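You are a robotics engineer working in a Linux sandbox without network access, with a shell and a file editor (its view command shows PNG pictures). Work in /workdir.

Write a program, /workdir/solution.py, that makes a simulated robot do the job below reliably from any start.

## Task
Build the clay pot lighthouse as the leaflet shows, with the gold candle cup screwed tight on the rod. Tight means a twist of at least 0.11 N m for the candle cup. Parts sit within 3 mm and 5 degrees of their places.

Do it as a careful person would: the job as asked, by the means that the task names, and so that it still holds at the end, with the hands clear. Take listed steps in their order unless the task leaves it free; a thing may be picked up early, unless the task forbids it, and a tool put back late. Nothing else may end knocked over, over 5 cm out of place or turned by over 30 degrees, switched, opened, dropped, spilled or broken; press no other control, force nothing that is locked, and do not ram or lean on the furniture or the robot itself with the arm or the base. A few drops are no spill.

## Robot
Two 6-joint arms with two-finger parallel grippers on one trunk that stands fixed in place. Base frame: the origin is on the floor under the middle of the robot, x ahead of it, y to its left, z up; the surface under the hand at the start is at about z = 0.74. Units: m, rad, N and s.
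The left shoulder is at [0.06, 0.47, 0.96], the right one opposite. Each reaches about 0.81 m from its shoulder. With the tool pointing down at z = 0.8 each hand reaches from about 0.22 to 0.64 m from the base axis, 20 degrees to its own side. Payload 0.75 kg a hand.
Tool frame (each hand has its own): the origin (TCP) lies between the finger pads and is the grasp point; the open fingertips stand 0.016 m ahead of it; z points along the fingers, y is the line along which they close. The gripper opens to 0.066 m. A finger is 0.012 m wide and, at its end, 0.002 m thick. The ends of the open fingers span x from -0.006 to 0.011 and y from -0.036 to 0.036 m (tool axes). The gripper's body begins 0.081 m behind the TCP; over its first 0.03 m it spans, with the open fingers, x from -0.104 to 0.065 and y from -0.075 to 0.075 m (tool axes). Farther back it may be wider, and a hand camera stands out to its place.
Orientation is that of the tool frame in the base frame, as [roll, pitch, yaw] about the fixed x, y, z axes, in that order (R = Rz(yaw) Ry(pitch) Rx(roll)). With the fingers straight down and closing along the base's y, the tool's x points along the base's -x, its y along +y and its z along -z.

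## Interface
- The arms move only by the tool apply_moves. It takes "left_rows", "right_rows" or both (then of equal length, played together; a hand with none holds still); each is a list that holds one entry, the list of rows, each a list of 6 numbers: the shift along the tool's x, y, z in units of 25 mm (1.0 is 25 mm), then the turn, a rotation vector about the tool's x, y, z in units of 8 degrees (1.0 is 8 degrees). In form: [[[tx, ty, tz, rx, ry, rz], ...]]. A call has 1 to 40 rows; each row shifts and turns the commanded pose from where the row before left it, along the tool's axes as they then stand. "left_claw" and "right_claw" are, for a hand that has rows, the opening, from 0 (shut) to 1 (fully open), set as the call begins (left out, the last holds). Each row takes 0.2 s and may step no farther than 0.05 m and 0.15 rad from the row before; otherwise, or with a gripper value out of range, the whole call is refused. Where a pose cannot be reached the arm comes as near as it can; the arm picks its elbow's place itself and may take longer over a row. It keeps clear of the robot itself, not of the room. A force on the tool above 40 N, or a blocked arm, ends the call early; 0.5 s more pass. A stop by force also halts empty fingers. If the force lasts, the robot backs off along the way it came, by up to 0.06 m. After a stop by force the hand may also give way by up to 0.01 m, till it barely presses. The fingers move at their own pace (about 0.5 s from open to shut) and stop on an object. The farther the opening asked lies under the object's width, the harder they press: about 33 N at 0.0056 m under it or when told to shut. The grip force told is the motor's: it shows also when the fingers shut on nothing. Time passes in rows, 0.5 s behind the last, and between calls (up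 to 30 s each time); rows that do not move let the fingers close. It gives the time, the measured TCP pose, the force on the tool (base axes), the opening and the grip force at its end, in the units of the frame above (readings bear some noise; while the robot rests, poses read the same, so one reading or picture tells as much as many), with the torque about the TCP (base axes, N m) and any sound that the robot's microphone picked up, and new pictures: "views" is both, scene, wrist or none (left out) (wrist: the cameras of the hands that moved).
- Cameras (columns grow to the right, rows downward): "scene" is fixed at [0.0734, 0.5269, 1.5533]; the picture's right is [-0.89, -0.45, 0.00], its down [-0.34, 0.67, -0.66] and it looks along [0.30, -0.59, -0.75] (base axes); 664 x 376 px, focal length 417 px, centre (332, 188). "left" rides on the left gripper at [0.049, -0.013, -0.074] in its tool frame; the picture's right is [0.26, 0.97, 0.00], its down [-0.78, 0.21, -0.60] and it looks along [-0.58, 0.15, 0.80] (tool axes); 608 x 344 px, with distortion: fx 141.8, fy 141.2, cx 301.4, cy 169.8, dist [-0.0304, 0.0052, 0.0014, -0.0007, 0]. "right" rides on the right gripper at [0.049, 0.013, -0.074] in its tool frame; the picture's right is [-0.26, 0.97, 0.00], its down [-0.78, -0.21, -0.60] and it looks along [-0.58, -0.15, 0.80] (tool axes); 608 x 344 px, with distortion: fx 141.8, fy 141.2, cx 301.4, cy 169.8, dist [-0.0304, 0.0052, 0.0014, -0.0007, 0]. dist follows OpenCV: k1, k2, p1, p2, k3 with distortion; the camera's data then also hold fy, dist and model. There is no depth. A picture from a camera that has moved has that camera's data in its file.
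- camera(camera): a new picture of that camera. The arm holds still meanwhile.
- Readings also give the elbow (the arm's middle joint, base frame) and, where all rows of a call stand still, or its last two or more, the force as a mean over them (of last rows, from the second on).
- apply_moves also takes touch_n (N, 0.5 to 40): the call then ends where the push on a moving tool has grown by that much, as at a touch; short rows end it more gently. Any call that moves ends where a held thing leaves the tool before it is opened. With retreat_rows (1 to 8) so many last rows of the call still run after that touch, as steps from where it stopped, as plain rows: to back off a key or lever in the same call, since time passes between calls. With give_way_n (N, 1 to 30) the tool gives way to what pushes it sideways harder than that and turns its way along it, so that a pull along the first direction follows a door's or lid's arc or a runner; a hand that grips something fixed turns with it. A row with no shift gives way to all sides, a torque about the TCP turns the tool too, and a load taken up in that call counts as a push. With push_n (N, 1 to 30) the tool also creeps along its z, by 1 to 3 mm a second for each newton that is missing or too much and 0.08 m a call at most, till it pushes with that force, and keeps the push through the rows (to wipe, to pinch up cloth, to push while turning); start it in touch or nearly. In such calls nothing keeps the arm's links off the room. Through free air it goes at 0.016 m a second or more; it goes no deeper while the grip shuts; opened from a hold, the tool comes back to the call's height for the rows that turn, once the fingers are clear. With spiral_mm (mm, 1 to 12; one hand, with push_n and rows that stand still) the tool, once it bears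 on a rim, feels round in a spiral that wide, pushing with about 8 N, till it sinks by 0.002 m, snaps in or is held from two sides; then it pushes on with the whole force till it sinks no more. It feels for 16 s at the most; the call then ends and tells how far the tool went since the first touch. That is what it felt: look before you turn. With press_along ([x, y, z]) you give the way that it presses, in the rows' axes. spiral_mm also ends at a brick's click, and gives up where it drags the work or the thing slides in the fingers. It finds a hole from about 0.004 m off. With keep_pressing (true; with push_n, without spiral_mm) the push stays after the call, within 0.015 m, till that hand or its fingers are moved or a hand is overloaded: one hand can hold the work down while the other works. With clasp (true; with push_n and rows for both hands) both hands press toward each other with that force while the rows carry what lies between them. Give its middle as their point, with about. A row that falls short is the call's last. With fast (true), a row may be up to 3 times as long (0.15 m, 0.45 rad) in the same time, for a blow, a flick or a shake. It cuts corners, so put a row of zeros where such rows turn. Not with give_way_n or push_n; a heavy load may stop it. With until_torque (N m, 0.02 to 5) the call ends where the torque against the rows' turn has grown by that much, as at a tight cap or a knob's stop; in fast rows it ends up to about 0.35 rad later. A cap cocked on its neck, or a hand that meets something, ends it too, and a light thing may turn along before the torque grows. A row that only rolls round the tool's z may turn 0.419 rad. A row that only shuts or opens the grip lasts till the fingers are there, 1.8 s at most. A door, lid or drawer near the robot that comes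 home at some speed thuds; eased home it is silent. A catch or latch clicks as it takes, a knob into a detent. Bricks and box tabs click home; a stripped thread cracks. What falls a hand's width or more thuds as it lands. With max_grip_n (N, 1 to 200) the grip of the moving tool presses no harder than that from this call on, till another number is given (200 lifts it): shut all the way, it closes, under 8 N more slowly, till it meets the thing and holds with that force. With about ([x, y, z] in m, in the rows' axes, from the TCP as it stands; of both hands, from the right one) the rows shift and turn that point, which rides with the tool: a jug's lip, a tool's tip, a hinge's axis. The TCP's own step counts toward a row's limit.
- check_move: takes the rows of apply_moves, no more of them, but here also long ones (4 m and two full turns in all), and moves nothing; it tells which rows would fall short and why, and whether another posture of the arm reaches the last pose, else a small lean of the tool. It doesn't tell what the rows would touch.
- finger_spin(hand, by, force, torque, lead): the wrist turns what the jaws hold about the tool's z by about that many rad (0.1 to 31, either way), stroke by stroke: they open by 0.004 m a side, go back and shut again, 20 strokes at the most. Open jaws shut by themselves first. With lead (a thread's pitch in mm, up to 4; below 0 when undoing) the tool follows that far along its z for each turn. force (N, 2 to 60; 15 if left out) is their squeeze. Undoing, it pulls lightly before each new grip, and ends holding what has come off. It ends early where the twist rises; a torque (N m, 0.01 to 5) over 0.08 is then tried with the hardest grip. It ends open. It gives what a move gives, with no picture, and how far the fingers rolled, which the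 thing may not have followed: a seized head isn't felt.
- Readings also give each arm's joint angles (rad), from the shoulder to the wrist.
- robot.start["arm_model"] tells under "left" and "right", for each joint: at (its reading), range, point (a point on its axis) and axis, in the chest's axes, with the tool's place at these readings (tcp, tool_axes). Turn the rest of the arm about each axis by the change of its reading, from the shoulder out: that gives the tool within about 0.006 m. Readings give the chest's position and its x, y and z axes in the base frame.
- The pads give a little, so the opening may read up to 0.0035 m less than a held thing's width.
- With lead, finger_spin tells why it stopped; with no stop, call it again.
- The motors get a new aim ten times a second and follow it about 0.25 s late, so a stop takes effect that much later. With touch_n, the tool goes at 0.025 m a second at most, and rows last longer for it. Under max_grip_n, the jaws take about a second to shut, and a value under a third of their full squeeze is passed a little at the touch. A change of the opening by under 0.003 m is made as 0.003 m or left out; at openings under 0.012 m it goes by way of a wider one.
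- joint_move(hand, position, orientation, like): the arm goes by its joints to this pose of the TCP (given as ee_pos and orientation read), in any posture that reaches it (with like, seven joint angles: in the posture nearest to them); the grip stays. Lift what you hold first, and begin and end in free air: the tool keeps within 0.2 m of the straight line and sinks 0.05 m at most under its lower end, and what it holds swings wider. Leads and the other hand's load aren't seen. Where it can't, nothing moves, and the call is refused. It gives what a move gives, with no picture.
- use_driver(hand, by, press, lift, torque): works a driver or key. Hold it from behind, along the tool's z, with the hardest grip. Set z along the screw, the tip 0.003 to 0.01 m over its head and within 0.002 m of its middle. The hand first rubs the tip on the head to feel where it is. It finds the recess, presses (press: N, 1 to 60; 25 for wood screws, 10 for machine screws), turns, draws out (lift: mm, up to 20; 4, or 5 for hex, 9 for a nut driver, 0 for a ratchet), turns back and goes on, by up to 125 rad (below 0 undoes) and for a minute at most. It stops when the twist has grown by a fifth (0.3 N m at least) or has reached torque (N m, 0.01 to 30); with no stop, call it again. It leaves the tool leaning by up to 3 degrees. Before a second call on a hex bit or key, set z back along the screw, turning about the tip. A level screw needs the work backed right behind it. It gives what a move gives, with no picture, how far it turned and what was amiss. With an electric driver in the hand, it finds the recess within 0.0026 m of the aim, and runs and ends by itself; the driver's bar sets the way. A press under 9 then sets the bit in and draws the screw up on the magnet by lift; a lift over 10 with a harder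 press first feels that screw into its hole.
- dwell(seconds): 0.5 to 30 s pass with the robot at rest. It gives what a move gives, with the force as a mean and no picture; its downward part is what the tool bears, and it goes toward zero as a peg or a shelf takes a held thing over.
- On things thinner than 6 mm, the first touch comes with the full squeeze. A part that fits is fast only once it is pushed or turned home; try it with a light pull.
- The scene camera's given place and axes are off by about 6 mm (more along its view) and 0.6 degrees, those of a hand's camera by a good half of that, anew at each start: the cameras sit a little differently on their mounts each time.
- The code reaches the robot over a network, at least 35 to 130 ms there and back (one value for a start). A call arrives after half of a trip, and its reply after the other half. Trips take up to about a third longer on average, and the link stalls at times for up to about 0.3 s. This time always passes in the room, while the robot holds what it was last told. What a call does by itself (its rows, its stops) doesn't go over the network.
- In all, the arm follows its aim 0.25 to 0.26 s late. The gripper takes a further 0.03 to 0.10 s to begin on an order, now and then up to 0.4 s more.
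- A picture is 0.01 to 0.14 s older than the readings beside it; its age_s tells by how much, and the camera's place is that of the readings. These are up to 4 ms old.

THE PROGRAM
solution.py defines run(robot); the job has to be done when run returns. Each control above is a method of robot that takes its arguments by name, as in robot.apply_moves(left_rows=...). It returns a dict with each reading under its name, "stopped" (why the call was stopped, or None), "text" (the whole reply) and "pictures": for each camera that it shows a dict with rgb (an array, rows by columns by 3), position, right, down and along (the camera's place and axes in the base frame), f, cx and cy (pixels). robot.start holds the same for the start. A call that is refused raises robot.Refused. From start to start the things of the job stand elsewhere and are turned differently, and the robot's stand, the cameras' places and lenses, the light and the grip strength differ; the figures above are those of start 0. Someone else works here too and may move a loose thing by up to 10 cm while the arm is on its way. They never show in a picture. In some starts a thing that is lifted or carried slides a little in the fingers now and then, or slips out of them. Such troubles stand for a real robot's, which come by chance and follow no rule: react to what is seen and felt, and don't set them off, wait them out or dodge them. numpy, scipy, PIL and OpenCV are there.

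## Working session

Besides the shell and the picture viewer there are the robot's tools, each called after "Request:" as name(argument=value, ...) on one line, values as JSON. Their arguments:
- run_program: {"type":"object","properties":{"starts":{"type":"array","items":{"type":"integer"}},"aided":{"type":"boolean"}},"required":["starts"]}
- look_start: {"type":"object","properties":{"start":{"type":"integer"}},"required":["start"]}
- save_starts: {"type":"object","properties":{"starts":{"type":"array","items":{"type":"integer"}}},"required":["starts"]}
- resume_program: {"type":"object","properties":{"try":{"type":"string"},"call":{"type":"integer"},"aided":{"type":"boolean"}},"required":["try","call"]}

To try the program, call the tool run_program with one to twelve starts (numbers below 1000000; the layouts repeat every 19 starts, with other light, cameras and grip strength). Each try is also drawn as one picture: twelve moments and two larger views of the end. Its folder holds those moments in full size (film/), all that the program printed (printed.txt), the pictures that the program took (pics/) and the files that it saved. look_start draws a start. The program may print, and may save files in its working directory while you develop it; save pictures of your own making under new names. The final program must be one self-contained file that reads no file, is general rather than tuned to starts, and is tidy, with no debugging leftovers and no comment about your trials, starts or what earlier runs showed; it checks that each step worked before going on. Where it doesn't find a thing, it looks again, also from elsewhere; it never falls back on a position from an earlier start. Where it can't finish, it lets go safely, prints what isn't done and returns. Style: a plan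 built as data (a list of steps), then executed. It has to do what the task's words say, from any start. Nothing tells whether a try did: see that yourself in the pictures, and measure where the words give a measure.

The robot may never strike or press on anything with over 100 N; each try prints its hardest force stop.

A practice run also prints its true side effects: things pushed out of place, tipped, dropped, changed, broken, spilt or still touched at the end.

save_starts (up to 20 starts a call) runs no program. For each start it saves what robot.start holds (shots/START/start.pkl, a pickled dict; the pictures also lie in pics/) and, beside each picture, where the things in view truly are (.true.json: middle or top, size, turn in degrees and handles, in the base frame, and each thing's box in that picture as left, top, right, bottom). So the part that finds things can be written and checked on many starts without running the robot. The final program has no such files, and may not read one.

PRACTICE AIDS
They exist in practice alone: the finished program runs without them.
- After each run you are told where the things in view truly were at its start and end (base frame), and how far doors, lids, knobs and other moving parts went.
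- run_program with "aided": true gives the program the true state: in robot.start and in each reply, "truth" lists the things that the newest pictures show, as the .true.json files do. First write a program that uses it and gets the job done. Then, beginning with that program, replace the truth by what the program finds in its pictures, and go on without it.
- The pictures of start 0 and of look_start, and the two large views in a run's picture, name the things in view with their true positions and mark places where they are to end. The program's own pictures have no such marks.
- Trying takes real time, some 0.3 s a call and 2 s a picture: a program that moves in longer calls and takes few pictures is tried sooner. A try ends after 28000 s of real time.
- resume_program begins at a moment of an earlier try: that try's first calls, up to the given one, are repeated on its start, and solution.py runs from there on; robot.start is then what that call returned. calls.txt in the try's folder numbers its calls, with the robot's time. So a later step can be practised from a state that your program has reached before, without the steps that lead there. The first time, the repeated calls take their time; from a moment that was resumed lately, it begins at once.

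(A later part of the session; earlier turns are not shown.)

Request:
run_program(starts=[300,301,302,303,304,305,306,307,308,309,310,311])

```text
start 300: the program ran to its end; ended at 956 s after 693 calls; force stops 0; side effects: none; picture: runs/039_start300/film.png
truly, at the start (base frame, m): lighthouse base middle [0.487, -0.128, 0.83], turned -89.0 degrees; large red pot middle [0.491, 0.119, 0.777], turned -89.0 degrees; medium white pot middle [0.47, -0.261, 0.773], turned -19.0 degrees; small blue pot middle [0.358, -0.035, 0.769], turned -174.0 degrees; gallery saucer middle [0.589, -0.355, 0.755], turned 30.0 degrees; battery candle middle [0.431, -0.399, 0.763], turned 103.0 degrees; lantern tube middle [0.386, 0.048, 0.779], turned 156.0 degrees; lighthouse roof middle [0.595, -0.255, 0.77], turned 14.0 degrees; candle cup middle [0.41, 0.143, 0.756], turned -21.0 degrees; lighthouse project board middle [0.567, -0.127, 0.744], turned -89.0 degrees; lighthouse leaflet middle [0.74, -0.124, 0.882], turned -89.0 degrees; teal t-shirt middle [0.528, -0.639, 0.772], its own corners (two of the hem, then the upper outer ends) [[0.503, -0.666, 0.741], [0.513, -0.607, 0.741], [0.498, -0.548, 0.741], [0.572, -0.683, 0.741]], the middle of its top edge [0.543, -0.615, 0.801], 19% lying open
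truly, at the end (base frame, m): lighthouse base middle [0.48, -0.139, 0.83], turned -99.0 degrees; large red pot middle [0.479, -0.14, 0.797], turned -161.0 degrees; medium white pot middle [0.479, -0.14, 0.841], turned -19.0 degrees; small blue pot middle [0.48, -0.14, 0.877], turned -172.0 degrees; gallery saucer middle [0.48, -0.14, 0.903], turned 46.0 degrees; lantern tube middle [0.481, -0.139, 0.931], turned 137.0 degrees; lighthouse roof middle [0.481, -0.139, 0.976], turned 29.0 degrees; teal t-shirt middle [0.528, -0.639, 0.772], its own corners (two of the hem, then the upper outer ends) [[0.503, -0.666, 0.741], [0.513, -0.607, 0.741], [0.498, -0.548, 0.741], [0.572, -0.683, 0.741]], the middle of its top edge [0.543, -0.615, 0.801], 19% lying open; lighthouse project board middle [0.567, -0.127, 0.744], turned -89.0 degrees
The cup is tight, the wrist reads 0.30 N m.
The lighthouse is built.

start 301: the program ran to its end; ended at 1037 s after 747 calls; force stops 0; side effects: none; picture: runs/039_start301/film.png
truly, at the start (base frame, m): lighthouse base middle [0.36, 0.099, 0.83], turned -117.0 degrees; large red pot middle [0.506, 0.433, 0.768], turned 152.0 degrees; medium white pot middle [0.428, -0.258, 0.764], turned 128.0 degrees; small blue pot middle [0.457, 0.309, 0.769], turned 104.0 degrees; gallery saucer middle [0.521, -0.237, 0.746], turned -86.0 degrees; battery candle middle [0.443, -0.031, 0.765], turned -89.0 degrees; lantern tube middle [0.361, 0.266, 0.779], turned 49.0 degrees; lighthouse roof middle [0.476, -0.113, 0.77], turned 81.0 degrees; candle cup middle [0.485, 0.112, 0.76], turned -166.0 degrees; lighthouse project board middle [0.51, 0.092, 0.744], turned -90.0 degrees; lighthouse leaflet middle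 [0.684, 0.092, 0.882], turned -90.0 degrees; teal t-shirt middle [0.478, -0.439, 0.772], its own corners (two of the hem, then the upper outer ends) [[0.453, -0.466, 0.741], [0.463, -0.407, 0.741], [0.448, -0.348, 0.741], [0.522, -0.483, 0.741]], the middle of its top edge [0.493, -0.415, 0.801], 19% lying open
truly, at the end (base frame, m): lighthouse base middle [0.343, 0.106, 0.83], turned -134.0 degrees; large red pot middle [0.342, 0.106, 0.797], turned 91.0 degrees; medium white pot middle [0.341, 0.106, 0.841], turned -147.0 degrees; small blue pot middle [0.341, 0.106, 0.877], turned 32.0 degrees; gallery saucer middle [0.344, 0.107, 0.903], turned -14.0 degrees; lantern tube middle [0.344, 0.107, 0.931], turned 27.0 degrees; lighthouse roof middle [0.344, 0.107, 0.976], turned 153.0 degrees; teal t-shirt middle [0.478, -0.439, 0.772], its own corners (two of the hem, then the upper outer ends) [[0.453, -0.466, 0.741], [0.463, -0.407, 0.741], [0.448, -0.348, 0.741], [0.522, -0.483, 0.741]], the middle of its top edge [0.493, -0.415, 0.801], 19% lying open; lighthouse project board middle [0.51, 0.092, 0.744], turned -90.0 degrees
Could not put on the blue pot: stopped in row 7 (left hand): the held thing left the tool; the commanded pose is now the measured one
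Could not start the cup on the rod: stopped in row 7 (left hand): the held thing left the tool; the commanded pose is now the measured one
The cup is tight, the wrist reads 0.28 N m.
The lighthouse is built.

start 302: the program ran to its end; ended at 932 s after 642 calls; force stops 0; side effects: none; picture: runs/039_start302/film.png
truly, at the start (base frame, m): lighthouse base middle [0.48, 0.042, 0.83], turned -90.0 degrees; large red pot middle [0.527, 0.388, 0.768], turned -87.0 degrees; medium white pot middle [0.524, -0.183, 0.773], turned 66.0 degrees; small blue pot middle [0.42, 0.159, 0.769], turned -69.0 degrees; gallery saucer middle [0.544, -0.279, 0.746], turned -169.0 degrees; battery candle middle [0.355, 0.079, 0.765], turned 18.0 degrees; lantern tube middle [0.374, 0.256, 0.779], turned -68.0 degrees; lighthouse roof middle [0.515, -0.088, 0.77], turned 57.0 degrees; candle cup middle [0.407, 0.35, 0.751], turned -29.0 degrees; lighthouse project board middle [0.56, 0.042, 0.744], turned -90.0 degrees; lighthouse leaflet middle [0.734, 0.042, 0.882], turned -90.0 degrees
truly, at the end (base frame, m): lighthouse base middle [0.347, -0.058, 0.83], turned -139.0 degrees; large red pot middle [0.346, -0.059, 0.797], turned -126.0 degrees; medium white pot middle [0.346, -0.059, 0.841], turned 48.0 degrees; small blue pot middle [0.346, -0.058, 0.877], turned -76.0 degrees; gallery saucer middle [0.346, -0.058, 0.903], turned -174.0 degrees; lantern tube middle [0.346, -0.058, 0.931], turned -28.0 degrees; lighthouse roof middle [0.346, -0.058, 0.976], turned 72.0 degrees; teal t-shirt middle [0.528, -0.489, 0.772], its own corners (two of the hem, then the upper outer ends) [[0.503, -0.516, 0.741], [0.513, -0.457, 0.741], [0.498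, -0.398, 0.741], [0.572, -0.533, 0.741]], the middle of its top edge [0.543, -0.465, 0.801], 19% lying open
The cup is tight, the wrist reads 0.24 N m.
The lighthouse is built.

start 303: the program ran to its end; ended at 1001 s after 717 calls; force stops 0; side effects: none; picture: runs/039_start303/film.png
truly, at the start (base frame, m): lighthouse base middle [0.43, -0.008, 0.83], turned -90.0 degrees; large red pot middle [0.494, 0.207, 0.777], turned -94.0 degrees; medium white pot middle [0.381, -0.134, 0.773], turned -176.0 degrees; small blue pot middle [0.418, 0.325, 0.76], turned 127.0 degrees; gallery saucer middle [0.416, -0.345, 0.746], turned -83.0 degrees; battery candle middle [0.294, -0.042, 0.765], turned -178.0 degrees; lantern tube middle [0.407, 0.19, 0.779], turned 166.0 degrees; lighthouse roof middle [0.514, -0.24, 0.77], turned -61.0 degrees; candle cup middle [0.315, 0.263, 0.756], turned 9.0 degrees; lighthouse project board middle [0.51, -0.008, 0.744], turned -90.0 degrees; lighthouse leaflet middle [0.684, -0.008, 0.882], turned -90.0 degrees
truly, at the end (base frame, m): lighthouse base middle [0.356, 0.078, 0.83], turned -99.0 degrees; large red pot middle [0.356, 0.078, 0.797], turned -138.0 degrees; medium white pot middle [0.357, 0.079, 0.841], turned 128.0 degrees; small blue pot middle [0.357, 0.079, 0.877], turned 78.0 degrees; gallery saucer middle [0.356, 0.079, 0.903], turned -131.0 degrees; lantern tube middle [0.356, 0.079, 0.931], turned 152.0 degrees; lighthouse roof middle [0.355, 0.078, 0.976], turned -88.0 degrees; teal t-shirt middle [0.478, -0.538, 0.772], its own corners (two of the hem, then the upper outer ends) [[0.453, -0.566, 0.741], [0.464, -0.507, 0.741], [0.448, -0.448, 0.741], [0.523, -0.583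, 0.741]], the middle of its top edge [0.493, -0.515, 0.801], 19% lying open
The cup is tight, the wrist reads 0.24 N m.
Could not put the tube over the candle: the tube does not sit at its place
The lighthouse is built.

start 304: the program ran to its end; ended at 971 s after 685 calls; force stops 0; side effects: none; picture: runs/039_start304/film.png
truly, at the start (base frame, m): lighthouse base middle [0.48, -0.008, 0.83], turned -90.0 degrees; large red pot middle [0.46, 0.223, 0.777], turned -122.0 degrees; medium white pot middle [0.347, -0.324, 0.764], turned -108.0 degrees; small blue pot middle [0.595, 0.239, 0.769], turned -84.0 degrees; gallery saucer middle [0.563, -0.274, 0.754], turned 21.0 degrees; battery candle middle [0.361, -0.005, 0.765], turned 52.0 degrees; lantern tube middle [0.361, 0.087, 0.779], turned 3.0 degrees; lighthouse roof middle [0.443, -0.208, 0.77], turned 10.0 degrees; candle cup middle [0.441, 0.329, 0.751], turned -174.0 degrees; lighthouse project board middle [0.56, -0.008, 0.744], turned -90.0 degrees
truly, at the end (base frame, m): lighthouse base middle [0.411, -0.102, 0.83], turned -103.0 degrees; large red pot middle [0.41, -0.103, 0.797], turned 109.0 degrees; medium white pot middle [0.411, -0.103, 0.841], turned -98.0 degrees; small blue pot middle [0.41, -0.103, 0.877], turned -102.0 degrees; gallery saucer middle [0.412, -0.103, 0.903], turned 34.0 degrees; lantern tube middle [0.411, -0.103, 0.931], turned -12.0 degrees; lighthouse roof middle [0.412, -0.102, 0.976], turned 6.0 degrees; teal t-shirt middle [0.528, -0.538, 0.772], its own corners (two of the hem, then the upper outer ends) [[0.503, -0.566, 0.741], [0.514, -0.507, 0.741], [0.498, -0.448, 0.741], [0.573, -0.583, 0.741]], the middle of its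 top edge [0.543, -0.515, 0.801], 19% lying open
The cup is tight, the wrist reads 0.24 N m.
The lighthouse is built.

start 305: the program ran to its end; ended at 923 s after 656 calls; force stops 0; side effects: none; picture: runs/039_start305/film.png
truly, at the start (base frame, m): lighthouse base middle [0.476, 0.017, 0.83], turned -71.0 degrees; large red pot middle [0.509, 0.165, 0.777], turned 144.0 degrees; medium white pot middle [0.364, 0.152, 0.773], turned 1.0 degrees; small blue pot middle [0.431, -0.106, 0.769], turned -24.0 degrees; gallery saucer middle [0.472, -0.364, 0.746], turned 171.0 degrees; battery candle middle [0.542, -0.267, 0.765], turned 84.0 degrees; lantern tube middle [0.313, 0.263, 0.777], turned 11.0 degrees; lighthouse roof middle [0.468, -0.187, 0.77], turned -5.0 degrees; candle cup middle [0.466, 0.344, 0.751], turned 17.0 degrees; lighthouse project board middle [0.51, -0.008, 0.744], turned -90.0 degrees; lighthouse leaflet middle [0.684, -0.008, 0.882], turned -90.0 degrees
truly, at the end (base frame, m): lighthouse base middle [0.32, -0.034, 0.83], turned -91.0 degrees; large red pot middle [0.32, -0.034, 0.797], turned 123.0 degrees; medium white pot middle [0.32, -0.035, 0.841], turned -27.0 degrees; small blue pot middle [0.32, -0.035, 0.877], turned -24.0 degrees; gallery saucer middle [0.319, -0.035, 0.903], turned -156.0 degrees; lantern tube middle [0.319, -0.035, 0.931], turned -126.0 degrees; lighthouse roof middle [0.32, -0.034, 0.976], turned 18.0 degrees; teal t-shirt middle [0.478, -0.539, 0.772], its own corners (two of the hem, then the upper outer ends) [[0.453, -0.566, 0.741], [0.463, -0.507, 0.741], [0.448, -0.448, 0.741], [0.522, -0.583, 0.741]], the middle of its top edge [0.493, -0.515, 0.801],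 19% lying open
The cup is tight, the wrist reads 0.28 N m.
The lighthouse is built.

start 306: the program ran to its end; ended at 904 s after 663 calls; force stops 0; side effects: none; picture: runs/039_start306/film.png
truly, at the start (base frame, m): lighthouse base middle [0.425, -0.043, 0.83], turned -91.0 degrees; large red pot middle [0.504, 0.201, 0.777], turned 145.0 degrees; medium white pot middle [0.358, -0.183, 0.773], turned -37.0 degrees; small blue pot middle [0.308, -0.061, 0.769], turned 45.0 degrees; gallery saucer middle [0.47, -0.197, 0.755], turned 23.0 degrees; battery candle middle [0.532, -0.391, 0.756], turned 174.0 degrees; lantern tube middle [0.391, 0.116, 0.779], turned 28.0 degrees; lighthouse roof middle [0.414, -0.385, 0.761], turned -23.0 degrees; candle cup middle [0.402, 0.251, 0.751], turned -112.0 degrees; lighthouse project board middle [0.505, -0.044, 0.744], turned -91.0 degrees; lighthouse leaflet middle [0.678, -0.046, 0.882], turned -91.0 degrees
truly, at the end (base frame, m): lighthouse base middle [0.413, -0.081, 0.83], turned -97.0 degrees; large red pot middle [0.412, -0.081, 0.797], turned 65.0 degrees; medium white pot middle [0.412, -0.082, 0.841], turned -37.0 degrees; small blue pot middle [0.412, -0.082, 0.877], turned 28.0 degrees; gallery saucer middle [0.414, -0.082, 0.903], turned 30.0 degrees; lantern tube middle [0.413, -0.082, 0.931], turned 15.0 degrees; lighthouse roof middle [0.413, -0.082, 0.976], turned 10.0 degrees; teal t-shirt middle [0.478, -0.589, 0.772], its own corners (two of the hem, then the upper outer ends) [[0.453, -0.616, 0.741], [0.463, -0.557, 0.741], [0.448, -0.498, 0.741], [0.522, -0.633, 0.741]], the middle of its top edge [0.493, -0.565, 0.801], 19% lying open
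The cup is tight, the wrist reads 0.24 N m.
The lighthouse is built.

start 307: the program ran to its end; ended at 1069 s after 753 calls; force stops 0; side effects: none; picture: runs/039_start307/film.png
truly, at the start (base frame, m): lighthouse base middle [0.406, 0.086, 0.83], turned 62.0 degrees; large red pot middle [0.552, 0.217, 0.777], turned -101.0 degrees; medium white pot middle [0.485, -0.147, 0.773], turned 141.0 degrees; small blue pot middle [0.411, 0.227, 0.769], turned -82.0 degrees; gallery saucer middle [0.552, -0.246, 0.755], turned 7.0 degrees; battery candle middle [0.344, -0.291, 0.761], turned -112.0 degrees; lantern tube middle [0.57, 0.13, 0.779], turned 167.0 degrees; lighthouse roof middle [0.422, -0.05, 0.77], turned 109.0 degrees; candle cup middle [0.403, 0.294, 0.751], turned 85.0 degrees; lighthouse project board middle [0.538, -0.014, 0.744], turned -89.0 degrees; lighthouse leaflet middle [0.712, -0.013, 0.882], turned -89.0 degrees
truly, at the end (base frame, m): lighthouse base middle [0.4, 0.102, 0.83], turned 29.0 degrees; large red pot middle [0.4, 0.101, 0.797], turned -177.0 degrees; medium white pot middle [0.4, 0.102, 0.841], turned 180.0 degrees; small blue pot middle [0.399, 0.101, 0.877], turned -129.0 degrees; gallery saucer middle [0.401, 0.102, 0.903], turned 61.0 degrees; lantern tube middle [0.401, 0.102, 0.931], turned 148.0 degrees; lighthouse roof middle [0.401, 0.102, 0.976], turned -159.0 degrees; teal t-shirt middle [0.478, -0.539, 0.772], its own corners (two of the hem, then the upper outer ends) [[0.453, -0.566, 0.741], [0.463, -0.507, 0.741], [0.448, -0.448, 0.741], [0.522, -0.583, 0.741]], the middle of its top edge [0.493, -0.515, 0.801], 19% lying open
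The cup is tight, the wrist reads 0.24 N m.
Could not put the candle in the cup: the candle does not sit at its place
Could not put the roof on the tube: stopped in row 6 (left hand): the held thing left the tool; the commanded pose is now the measured one
The lighthouse is built.

start 308: the program ran to its end; ended at 962 s after 684 calls; force stops 0; side effects: none; picture: runs/039_start308/film.png
truly, at the start (base frame, m): lighthouse base middle [0.372, -0.097, 0.83], turned -46.0 degrees; large red pot middle [0.304, 0.204, 0.774], turned 5.0 degrees; medium white pot middle [0.291, -0.304, 0.773], turned 3.0 degrees; small blue pot middle [0.5, 0.093, 0.769], turned -88.0 degrees; gallery saucer middle [0.426, -0.31, 0.755], turned -19.0 degrees; battery candle middle [0.526, -0.323, 0.765], turned 109.0 degrees; lantern tube middle [0.406, 0.068, 0.779], turned 26.0 degrees; lighthouse roof middle [0.365, -0.469, 0.761], turned 71.0 degrees; candle cup middle [0.502, -0.01, 0.76], turned 153.0 degrees; lighthouse project board middle [0.473, -0.066, 0.744], turned -87.0 degrees; lighthouse leaflet middle [0.647, -0.058, 0.882], turned -87.0 degrees; teal t-shirt middle [0.428, -0.639, 0.772], its own corners (two of the hem, then the upper outer ends) [[0.403, -0.666, 0.741], [0.413, -0.607, 0.741], [0.398, -0.548, 0.741], [0.472, -0.683, 0.741]], the middle of its top edge [0.443, -0.615, 0.801], 19% lying open
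truly, at the end (base frame, m): lighthouse base middle [0.369, -0.107, 0.83], turned -65.0 degrees; large red pot middle [0.368, -0.107, 0.797], turned -142.0 degrees; medium white pot middle [0.369, -0.106, 0.841], turned 2.0 degrees; small blue pot middle [0.369, -0.106, 0.877], turned -92.0 degrees; gallery saucer middle [0.37, -0.106, 0.903], turned -18.0 degrees; lantern tube middle [0.37, -0.107, 0.931], turned 18.0 degrees; lighthouse roof middle [0.369, -0.106, 0.976], turned 122.0 degrees; teal t-shirt middle [0.428, -0.639, 0.772], its own corners (two of the hem, then the upper outer ends) [[0.403, -0.666, 0.741], [0.413, -0.607, 0.741], [0.398, -0.548, 0.741], [0.472, -0.683, 0.741]], the middle of its top edge [0.443, -0.615, 0.801], 19% lying open; lighthouse project board middle [0.473, -0.066, 0.744], turned -87.0 degrees
Could not start the cup on the rod: stopped in row 8 (right hand): the held thing left the tool; the commanded pose is now the measured one
The cup is tight, the wrist reads 0.24 N m.
The lighthouse is built.

start 309: the program ran to its end; ended at 852 s after 616 calls; force stops 0; side effects: none; picture: runs/039_start309/film.png
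truly, at the start (base frame, m): lighthouse base middle [0.385, -0.057, 0.83], turned -87.0 degrees; large red pot middle [0.285, 0.317, 0.768], turned -167.0 degrees; medium white pot middle [0.375, -0.177, 0.773], turned 115.0 degrees; small blue pot middle [0.481, 0.321, 0.76], turned 173.0 degrees; gallery saucer middle [0.473, -0.307, 0.755], turned 9.0 degrees; battery candle middle [0.272, -0.228, 0.765], turned -103.0 degrees; lantern tube middle [0.46, 0.174, 0.779], turned 62.0 degrees; lighthouse roof middle [0.487, -0.181, 0.77], turned -111.0 degrees; candle cup middle [0.325, 0.125, 0.76], turned -50.0 degrees; lighthouse project board middle [0.465, -0.052, 0.744], turned -87.0 degrees; lighthouse leaflet middle [0.638, -0.042, 0.882], turned -87.0 degrees; teal t-shirt middle [0.428, -0.539, 0.772], its own corners (two of the hem, then the upper outer ends) [[0.403, -0.566, 0.741], [0.413, -0.507, 0.741], [0.398, -0.448, 0.741], [0.472, -0.583, 0.741]], the middle of its top edge [0.443, -0.515, 0.801], 19% lying open
truly, at the end (base frame, m): lighthouse base middle [0.374, -0.066, 0.83], turned -109.0 degrees; large red pot middle [0.373, -0.067, 0.797], turned -125.0 degrees; medium white pot middle [0.373, -0.067, 0.841], turned 104.0 degrees; small blue pot middle [0.373, -0.067, 0.877], turned -180.0 degrees; gallery saucer middle [0.373, -0.067, 0.903], turned 18.0 degrees; lantern tube middle [0.374, -0.067, 0.931], turned 89.0 degrees; lighthouse roof middle [0.374, -0.066, 0.976], turned -94.0 degrees; teal t-shirt middle [0.428, -0.539, 0.772], its own corners (two of the hem, then the upper outer ends) [[0.403, -0.566, 0.741], [0.413, -0.507, 0.741], [0.398, -0.448, 0.741], [0.472, -0.583, 0.741]], the middle of its top edge [0.443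, -0.515, 0.801], 19% lying open; lighthouse project board middle [0.465, -0.052, 0.744], turned -87.0 degrees
The cup is tight, the wrist reads 0.24 N m.
The lighthouse is built.

start 310: the program ran to its end; ended at 1021 s after 725 calls; force stops 0; side effects: none; picture: runs/039_start310/film.png
truly, at the start (base frame, m): lighthouse base middle [0.48, -0.058, 0.83], turned -90.0 degrees; large red pot middle [0.565, 0.217, 0.774], turned -12.0 degrees; medium white pot middle [0.507, -0.189, 0.773], turned -36.0 degrees; small blue pot middle [0.483, 0.068, 0.769], turned 124.0 degrees; gallery saucer middle [0.497, -0.316, 0.755], turned -164.0 degrees; battery candle middle [0.369, -0.272, 0.765], turned -172.0 degrees; lantern tube middle [0.351, 0.274, 0.77], turned -43.0 degrees; lighthouse roof middle [0.412, -0.415, 0.761], turned -79.0 degrees; candle cup middle [0.568, 0.122, 0.76], turned -19.0 degrees; lighthouse project board middle [0.56, -0.058, 0.744], turned -90.0 degrees
truly, at the end (base frame, m): lighthouse base middle [0.359, -0.141, 0.83], turned -99.0 degrees; large red pot middle [0.358, -0.141, 0.797], turned -140.0 degrees; medium white pot middle [0.358, -0.14, 0.841], turned -37.0 degrees; small blue pot middle [0.359, -0.141, 0.877], turned 142.0 degrees; gallery saucer middle [0.358, -0.14, 0.903], turned -156.0 degrees; lantern tube middle [0.359, -0.141, 0.931], turned -83.0 degrees; lighthouse roof middle [0.359, -0.14, 0.976], turned -34.0 degrees; teal t-shirt middle [0.528, -0.588, 0.772], its own corners (two of the hem, then the upper outer ends) [[0.503, -0.616, 0.741], [0.514, -0.557, 0.741], [0.498, -0.498, 0.741], [0.573, -0.633, 0.741]], the middle of its top edge [0.543, -0.565, 0.801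], 19% lying open
Could not put on the red pot: the tower has moved
The cup is tight, the wrist reads 0.27 N m.
The lighthouse is built.

start 311: the program ran to its end; ended at 953 s after 653 calls; force stops 0; side effects: none; picture: runs/039_start311/film.png
truly, at the start (base frame, m): lighthouse base middle [0.41, 0.045, 0.83], turned 152.0 degrees; large red pot middle [0.435, 0.299, 0.777], turned -23.0 degrees; medium white pot middle [0.368, -0.276, 0.764], turned 101.0 degrees; small blue pot middle [0.317, 0.387, 0.76], turned 135.0 degrees; gallery saucer middle [0.462, -0.223, 0.754], turned -171.0 degrees; battery candle middle [0.349, 0.163, 0.765], turned -2.0 degrees; lantern tube middle [0.289, 0.062, 0.779], turned -176.0 degrees; lighthouse roof middle [0.387, -0.087, 0.77], turned -78.0 degrees; candle cup middle [0.28, -0.067, 0.76], turned -10.0 degrees; teal t-shirt middle [0.428, -0.489, 0.772], its own corners (two of the hem, then the upper outer ends) [[0.403, -0.516, 0.741], [0.413, -0.457, 0.741], [0.398, -0.398, 0.741], [0.472, -0.533, 0.741]], the middle of its top edge [0.443, -0.465, 0.801], 19% lying open; lighthouse project board middle [0.46, 0.042, 0.744], turned -90.0 degrees; lighthouse leaflet middle [0.634, 0.042, 0.882], turned -90.0 degrees
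truly, at the end (base frame, m): lighthouse base middle [0.404, 0.066, 0.83], turned 140.0 degrees; large red pot middle [0.403, 0.065, 0.797], turned 40.0 degrees; medium white pot middle [0.403, 0.066, 0.841], turned 25.0 degrees; small blue pot middle [0.404, 0.066, 0.877], turned -153.0 degrees; gallery saucer middle [0.404, 0.066, 0.903], turned -65.0 degrees; battery candle middle [0.405, 0.066, 0.934], turned -35.0 degrees; lantern tube middle [0.404, 0.065, 0.931], turned -166.0 degrees; lighthouse roof middle [0.387, -0.087, 0.77], turned -78.0 degrees; teal t-shirt middle [0.428, -0.489, 0.772], its own corners (two of the hem, then the upper outer ends) [[0.403, -0.516, 0.741], [0.413, -0.457, 0.741], [0.398, -0.398, 0.741], [0.472, -0.533, 0.741]], the middle of its top edge [0.443, -0.465, 0.801], 19% lying open; lighthouse project board middle [0.46, 0.042, 0.744], turned -90.0 degrees
The cup is tight, the wrist reads 0.28 N m.
Could not put the roof on the tube: the left arm finds no way
Could not put the roof on the tube: the left arm finds no way
Could not put the roof on the tube: the left arm finds no way
Could not put the roof on the tube: the left arm finds no way
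Could not put the roof on the tube: the left arm finds no way
Could not put the roof on the tube: the left arm finds no way
Not done: put the roof on the tube; draw the hands back
```

View /workdir/runs/039_start311/film.png

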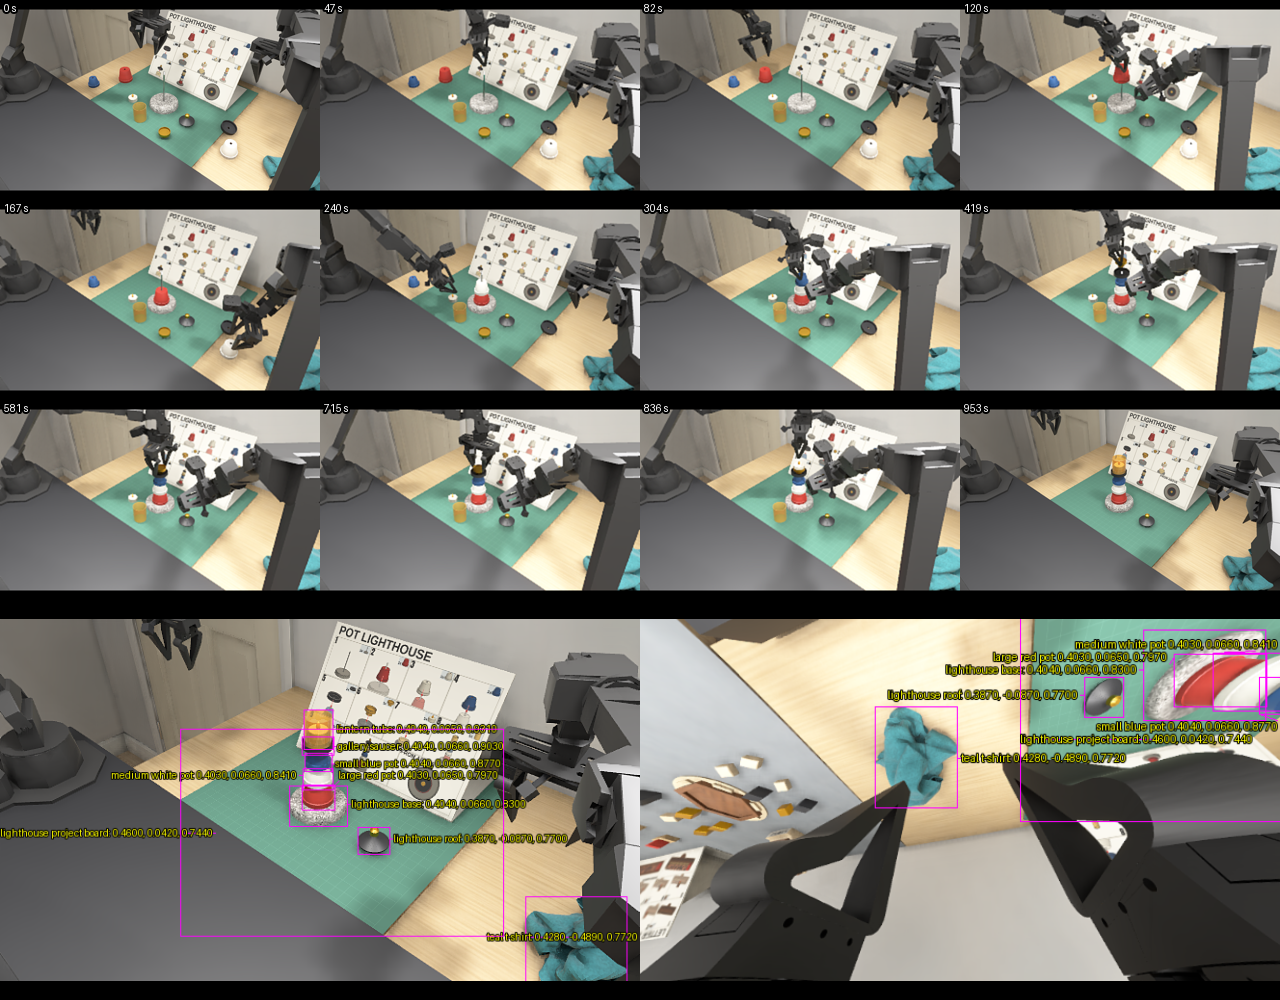

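```bash
cd /workdir && tail -30 runs/039_start311/calls.txt | cut -c1-260; cat src/f_move.py src/g_room.py
```

```text
624 908.9 s apply_moves
625 909.9 s apply_moves
626 914.4 s apply_moves
627 915.2 s joint_move
628 916.5 s apply_moves
629 918.1 s apply_moves
630 919.0 s apply_moves
631 920.6 s apply_moves
632 922.1 s apply_moves
633 923.7 s apply_moves
634 924.5 s apply_moves
635 926.2 s apply_moves
636 927.8 s apply_moves
637 929.4 s apply_moves
638 930.2 s apply_moves
639 931.9 s apply_moves
640 933.5 s apply_moves
641 935.1 s apply_moves
642 936.0 s apply_moves
643 937.6 s apply_moves
644 939.1 s apply_moves
645 940.8 s apply_moves
646 941.6 s apply_moves
647 943.2 s apply_moves
648 944.8 s apply_moves
649 946.5 s apply_moves
650 947.3 s apply_moves
651 949.0 s apply_moves
652 952.5 s apply_moves
653 953.3 s joint_move


# ---------------------------------------------------------------- moving

STILL, SHOULDER = np.zeros(6), np.eye(6)[1]


class Driver:
    """Sends the arms along paths, making up for the friction in their joints."""

    def __init__(self, robot):
        self.robot = robot
        self.arms = [Arm(name, robot.start) for name in ("left", "right")]

    def call(self, control, **arguments):
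        try:
            reply = getattr(self.robot, control)(**arguments)
        except self.robot.Refused as refusal:
            raise Halt(f"the robot refuses: {refusal}") from refusal
        for arm in self.arms:
            arm.take(reply)
        return reply

    def play(self, arm, commands, claw=None, **options):
        """Plays joint commands as rows. Halts if they don't run to their end."""
        if claw is not None:
            options[arm.name + "_claw"] = float(np.clip(claw / FULL_OPENING, 0, 1))
        rows, at = [], arm.aim
        for pose in map(arm.forward, commands):
            step = at.inverse() @ pose
            n = int(max(length(step.p) / 0.048, length(rotvec(step.R)) / 0.145)) + 1
            for k in range(n):
                step = at.inverse() @ at.nudged(at.to(pose) / (n - k))
                shift, turn = np.round(step.p, 4), np.round(rotvec(step.R), 4)
                at = at @ Pose(shift, rot(turn))
                rows.append(([float(v) for v in (*(shift / 0.025), *(turn / (8 * DEG)))], at))
        for first in range(0, len(rows), 40):
            part = rows[first:first + 40]
            reply = self.call("apply_moves", **{arm.name + "_rows": [[row for row, _ in part]]}, **options)
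            trouble = reply["stopped"] or next((key for key in reply if "out of reach" in key), None)
            if trouble:
                arm.aim, arm.adrift = arm.forward(arm.q), True
                raise Halt(trouble)
            arm.aim = part[-1][1]

    def anchor(self, arm, command=None):
        """Sets an arm's command outright, as rows only shift it; by default to one that leaves it relaxed."""
        aim = arm.forward(arm.q + arm.lag(arm.q, STILL) if command is None else command)
        with contextlib.suppress(Halt):
            self.call("joint_move", hand=arm.name, position=aim.p.tolist(), like=arm.joints,
                      orientation=Rotation.from_matrix(aim.R).as_euler("xyz").tolist())
            arm.aim, arm.adrift = aim, False

    def follow(self, arm, path, **options):
        """Leads the joints through a list of readings, each command ahead by the joint's lag."""
        commands, before = [], arm.q
        lead = arm.command() - arm.q
        for q in path:
            going = abs(q - before) > 0.4e-3
            lead = np.where(going, arm.lag(q, np.sign(q - before)), lead)
            if not commands:
                commands.append(before + lead)
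            before = np.where(going, q, before)
            commands.append(q + lead)
        self.play(arm, commands, **options)

    def glide(self, arm, goal, step=0.01, **options):
        """Takes the tool to a pose on the straight way."""
        path = arm.line(goal, step)
        if path is None:
            raise Halt("a pose is out of reach")
        self.follow(arm, path, **options)

    def sweep(self, arm, corners, speed, **options):
        """Goes through a list of readings on straight ways in joint space, easing to a stop."""
        path = [corners[0]] + [q for a, b in zip(corners, corners[1:]) for q in joint_line(a, b, speed)]
        ease = [path[-2] + share * (path[-1] - path[-2]) for share in (0.6, 0.88, 1)]
        self.follow(arm, path[1:-1] + ease, **options)
        self.anchor(arm, arm.command())
        way = corners[-1] - corners[-2]
        if abs(way[1]) > 0.03 and not arm.burden:
            arm.slack += 0.3 * np.clip((arm.command() - arm.q - arm.lag(arm.q, np.sign(way)))[1], -0.01, 0.01)

    def trim(self, arm, point, goal, sideways, upways):
        """Brings a point that rides with the hand to a goal: its height by the shoulder, the rest by
        the wrist. As the joints stick and slip, each try is content with a little less."""
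        local, start = arm.true_pose().inverse()(point), arm.q
        for tries in range(8):
            point = arm.true_pose()(local)
            error = goal - point
            joints = [3, 4, 1] if abs(error[2]) > upways else [3, 4]
            if len(joints) == 2 and length(error[:2]) < sideways + tries * 0.06 * MM:
                return
            step = np.zeros(6)
            step[joints] = np.linalg.solve(arm.point_jacobian(point)[:len(joints), joints], error[:len(joints)])
            command = arm.q + step + arm.lag(arm.q, np.sign(step) * [0, 0.8, 0, 1, 1, 0])
            command[[0, 2, 5]] = start[[0, 2, 5]]
            if step[1] * (arm.command() + step - command)[1] > 0:
                command[1] = arm.command()[1] + step[1]
            self.play(arm, [command])

    def dip(self, arm, point, height, free):
        """Lowers the hand by its shoulder alone till a point is under a height. Tells whether it got there.
        While the point is above the free height it can meet nothing, so what holds it back there is friction."""
        rate = -arm.point_jacobian(point())[2, 1]
        usual = lag = arm.lag(arm.q, np.ones(6))[1]
        command = arm.command()
        command[1] = max(command[1], arm.q[1] + lag)
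        while point()[2] > height:
            lead = command[1] - arm.q[1]
            if point()[2] > free:
                lag = np.clip(lead, lag, usual + 0.025)
            if (lead - lag) * rate > 7 * MM:
                return False
            step = np.clip(point()[2] - height + 1 * MM, 2 * MM, 4 * MM) / rate
            start, command = command, command + SHOULDER * step
            self.play(arm, np.linspace(start, command, 3))
        return True

    def relax(self, arm):
        """Sets the commands to the middle of the joints' friction, so that nothing creeps or presses."""
        self.play(arm, [arm.q + arm.lag(arm.q, STILL)])

    def roll(self, arm, to):
        """Turns the wrist alone, to an angle that grows clockwise."""
        start = arm.command()
        end = np.r_[start[:5], arm.sign * to]
        self.play(arm, np.linspace(start, end, int(abs(end[5] - start[5]) / 0.14) + 2)[1:])

    def claw(self, arm, width, **options):
        self.play(arm, [arm.command()] * 5, claw=width, **options)

    def pictures(self, arms):
        """New pictures of these hands' cameras, taken at rest."""
        still = {arm.name + "_rows": [[[0.0] * 6]] for arm in arms}
        return self.call("apply_moves", views="wrist", **still)["pictures"]


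# ---------------------------------------------------------------- keeping clear

# Balls (x, y, z, radius) that fill a finger, y counted from its pad, and the hand.
FINGER_BALLS = np.array([(-1, 1, 15, 1.5), (7.5, 1, 15, 1.5), (-4, 3, 2, 3), (8, 5, 2, 5), (-9, 6, -14, 5),
                         (10, 9, -14, 8), (-14, 11, -32, 9), (10, 14, -32, 14), (-13, 18, -56, 16),
                         (16, 18, -56, 18)]) * MM
HAND_BALLS = np.array([(x, y, -98, 19) for x in (-14, 14) for y in (-58, -29, 0, 29, 58)]
                      + [(49, 0, -76, 24), (45, 0, -104, 24), (-50, 0, -106, 26), (-80, 0, -106, 28),
                         (0, 0, -128, 38), (0, 0, -164, 36), (0, 0, -200, 42)]) * MM


class Post:
    """An obstacle in the shape of a cylinder."""

    def __init__(self, pose, radius, height):
        self.pose, self.radius, self.height = pose, radius, height

    def distance(self, points):
        local = (points - self.pose.p) @ self.pose.R
        out = np.hypot(local[..., 0], local[..., 1]) - self.radius
        up = abs(local[..., 2] - self.height / 2) - self.height / 2
        return np.hypot(np.maximum(out, 0), np.maximum(up, 0)) + np.minimum(np.maximum(out, up), 0)


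class Block:
    """An obstacle bounded by planes, each a point and an outward normal in the block's frame."""

    def __init__(self, pose, faces):
        points, normals = np.array(faces, float).transpose(1, 0, 2)
        self.normals = unit(normals) @ pose.R.T
        self.offsets = (pose(points) * self.normals).sum(1)

    def distance(self, points):
        return (points @ self.normals.T - self.offsets).max(-1)


def posts_of(thing):
    pose, shape = thing.where(), thing.shape
    return [Post(pose @ upright([0, 0, low]), radius, high - low) for radius, low, high in shape.posts]


class Room:
    """The obstacles that one arm has to keep clear of, with the other arm at the given readings."""

    def __init__(self, world, arm, postures=None, skip=()):
        self.arm, other = arm, world.other(arm)
        board, origin = world.board or upright([0.45, 0, BOARD_TOP]), upright([0, 0, 0])
        (a, b), sides = BOARD_HALF, [((0, 0.21, 0), (0, 1, 0)), ((0, -0.21, 0), (0, -1, 0))]
        self.floor = [Block(origin, [((0, 0, TABLE_TOP), UP)]),
                      Block(board, [((0, 0, 0), UP), ((a, b, 0), (0, 1, 0)), ((-a, -b, 0), (-1, 0, 0)),
                                    ((-a, -b, 0), (0, -1, 0))])]
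        self.solids = [Block(origin, [((0.188, 0, 0.835), UP), ((0.188, 0, 0.835), (1, 0, 0))]),
                       Block(board, [((0.075, 0, 0), (-0.265, 0, 0.193)), ((0, 0, 0.27), UP)] + sides)]
        for thing in world.known():
            if not thing.holder and thing not in skip:
                self.solids += posts_of(thing)
        self.load = [thing for thing in world.held(arm) if thing not in skip]
        self.rivals = [balls_of(other, q, FULL_OPENING, world.held(other))
                       for q in ([other.q] if postures is None else postures)]

    def gaps(self, q, width=FULL_OPENING):
        """The least distances of the arm, with its load, from anything that stands about and from the floor."""
        centres, radii = balls_of(self.arm, q, width, self.load)
        about = [(solid.distance(centres) - radii).min() for solid in self.solids]
        floor = [(solid.distance(centres) - radii).min() for solid in self.floor]
        about += [(cdist(centres, others) - radii[:, None] - sizes).min() - 5 * MM for others, sizes in self.rivals]
        return min(about), min(floor)

    def gap(self, q):
        return min(self.gaps(q, self.arm.width if self.load else FULL_OPENING))

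    def route(self, goal, margin=0.025):
        """Readings by which the arm gets to the goal through free air, or None."""
        arm = self.arm
        nodes = [arm.q, goal]
        for end in (arm.q, goal):
            pose = arm.true_pose(end)
            back = -heading(arm.bearing(pose.p))
            nodes += [arm.solve(pose.shifted(rise * UP + draw * back))
                      for rise, draw in ((0.04, 0), (0.09, 0.02), (0.15, 0.05), (0.02, 0.06), (0.08, 0.1))]
        for pan in np.linspace(arm.sign * arm.q[0], arm.sign * goal[0], 3):
            nodes += [arm.solve(Pose(arm.shoulder * [1, 1, 0] + far * heading(pan) + z * UP, tool_axes(pan, 15 * DEG)))
                      for far in (0.28, 0.38, 0.48) for z in (0.93, 1.02, 1.12)]
        nodes = [q for q in nodes if q is not None]
        slack = [self.gap(q) for q in nodes[:2]]
        nodes = np.array(nodes[:2] + [q for q in nodes[2:] if self.gap(q) > min(margin, min(slack) + 5 * MM)])
        ends = [arm.true_pose(q).p for q in nodes[:2]]

        def free(a, b):
            for q in joint_line(nodes[a], nodes[b], 0.05):
                p = arm.true_pose(q).p
                if self.gap(q) < min(margin, *(g + 0.15 * length(p - e) - 2 * MM for g, e in zip(slack, ends))):
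                    return False
            return True

        cost, checked = cdist(nodes * JOINT_PACE, nodes * JOINT_PACE) + 0.1, set()
        while True:
            total, before = dijkstra(cost, indices=1, return_predecessors=True)
            if not np.isfinite(total[0]):
                return None
            way = [0]
            while way[-1] != 1:
                way.append(before[way[-1]])
            for a, b in zip(way, way[1:]):
                if (a, b) not in checked and not free(a, b):
                    cost[a, b] = cost[b, a] = 0
                    break
                checked.add((a, b))
            else:
                return nodes[way]


def balls_of(arm, q, width, load):
    """Centres and radii of balls that fill the arm and what it holds."""
    tool = arm.true_pose(q)
    elbow, wrist, _ = arm.chain(q)
    finger = FINGER_BALLS + [0, width / 2, 0, 0]
    balls = np.vstack([finger, finger * [1, -1, 1, 1], HAND_BALLS]
                      + [np.c_[thing.pose(thing.shape.hull), np.zeros(len(thing.shape.hull))] for thing in load])
    links = elbow + np.linspace(0, 0.85, 6)[:, None] * (wrist - elbow)
    return np.vstack([tool(balls[:, :3]), links]), np.r_[balls[:, 3], np.full(len(links), 0.045)]
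```

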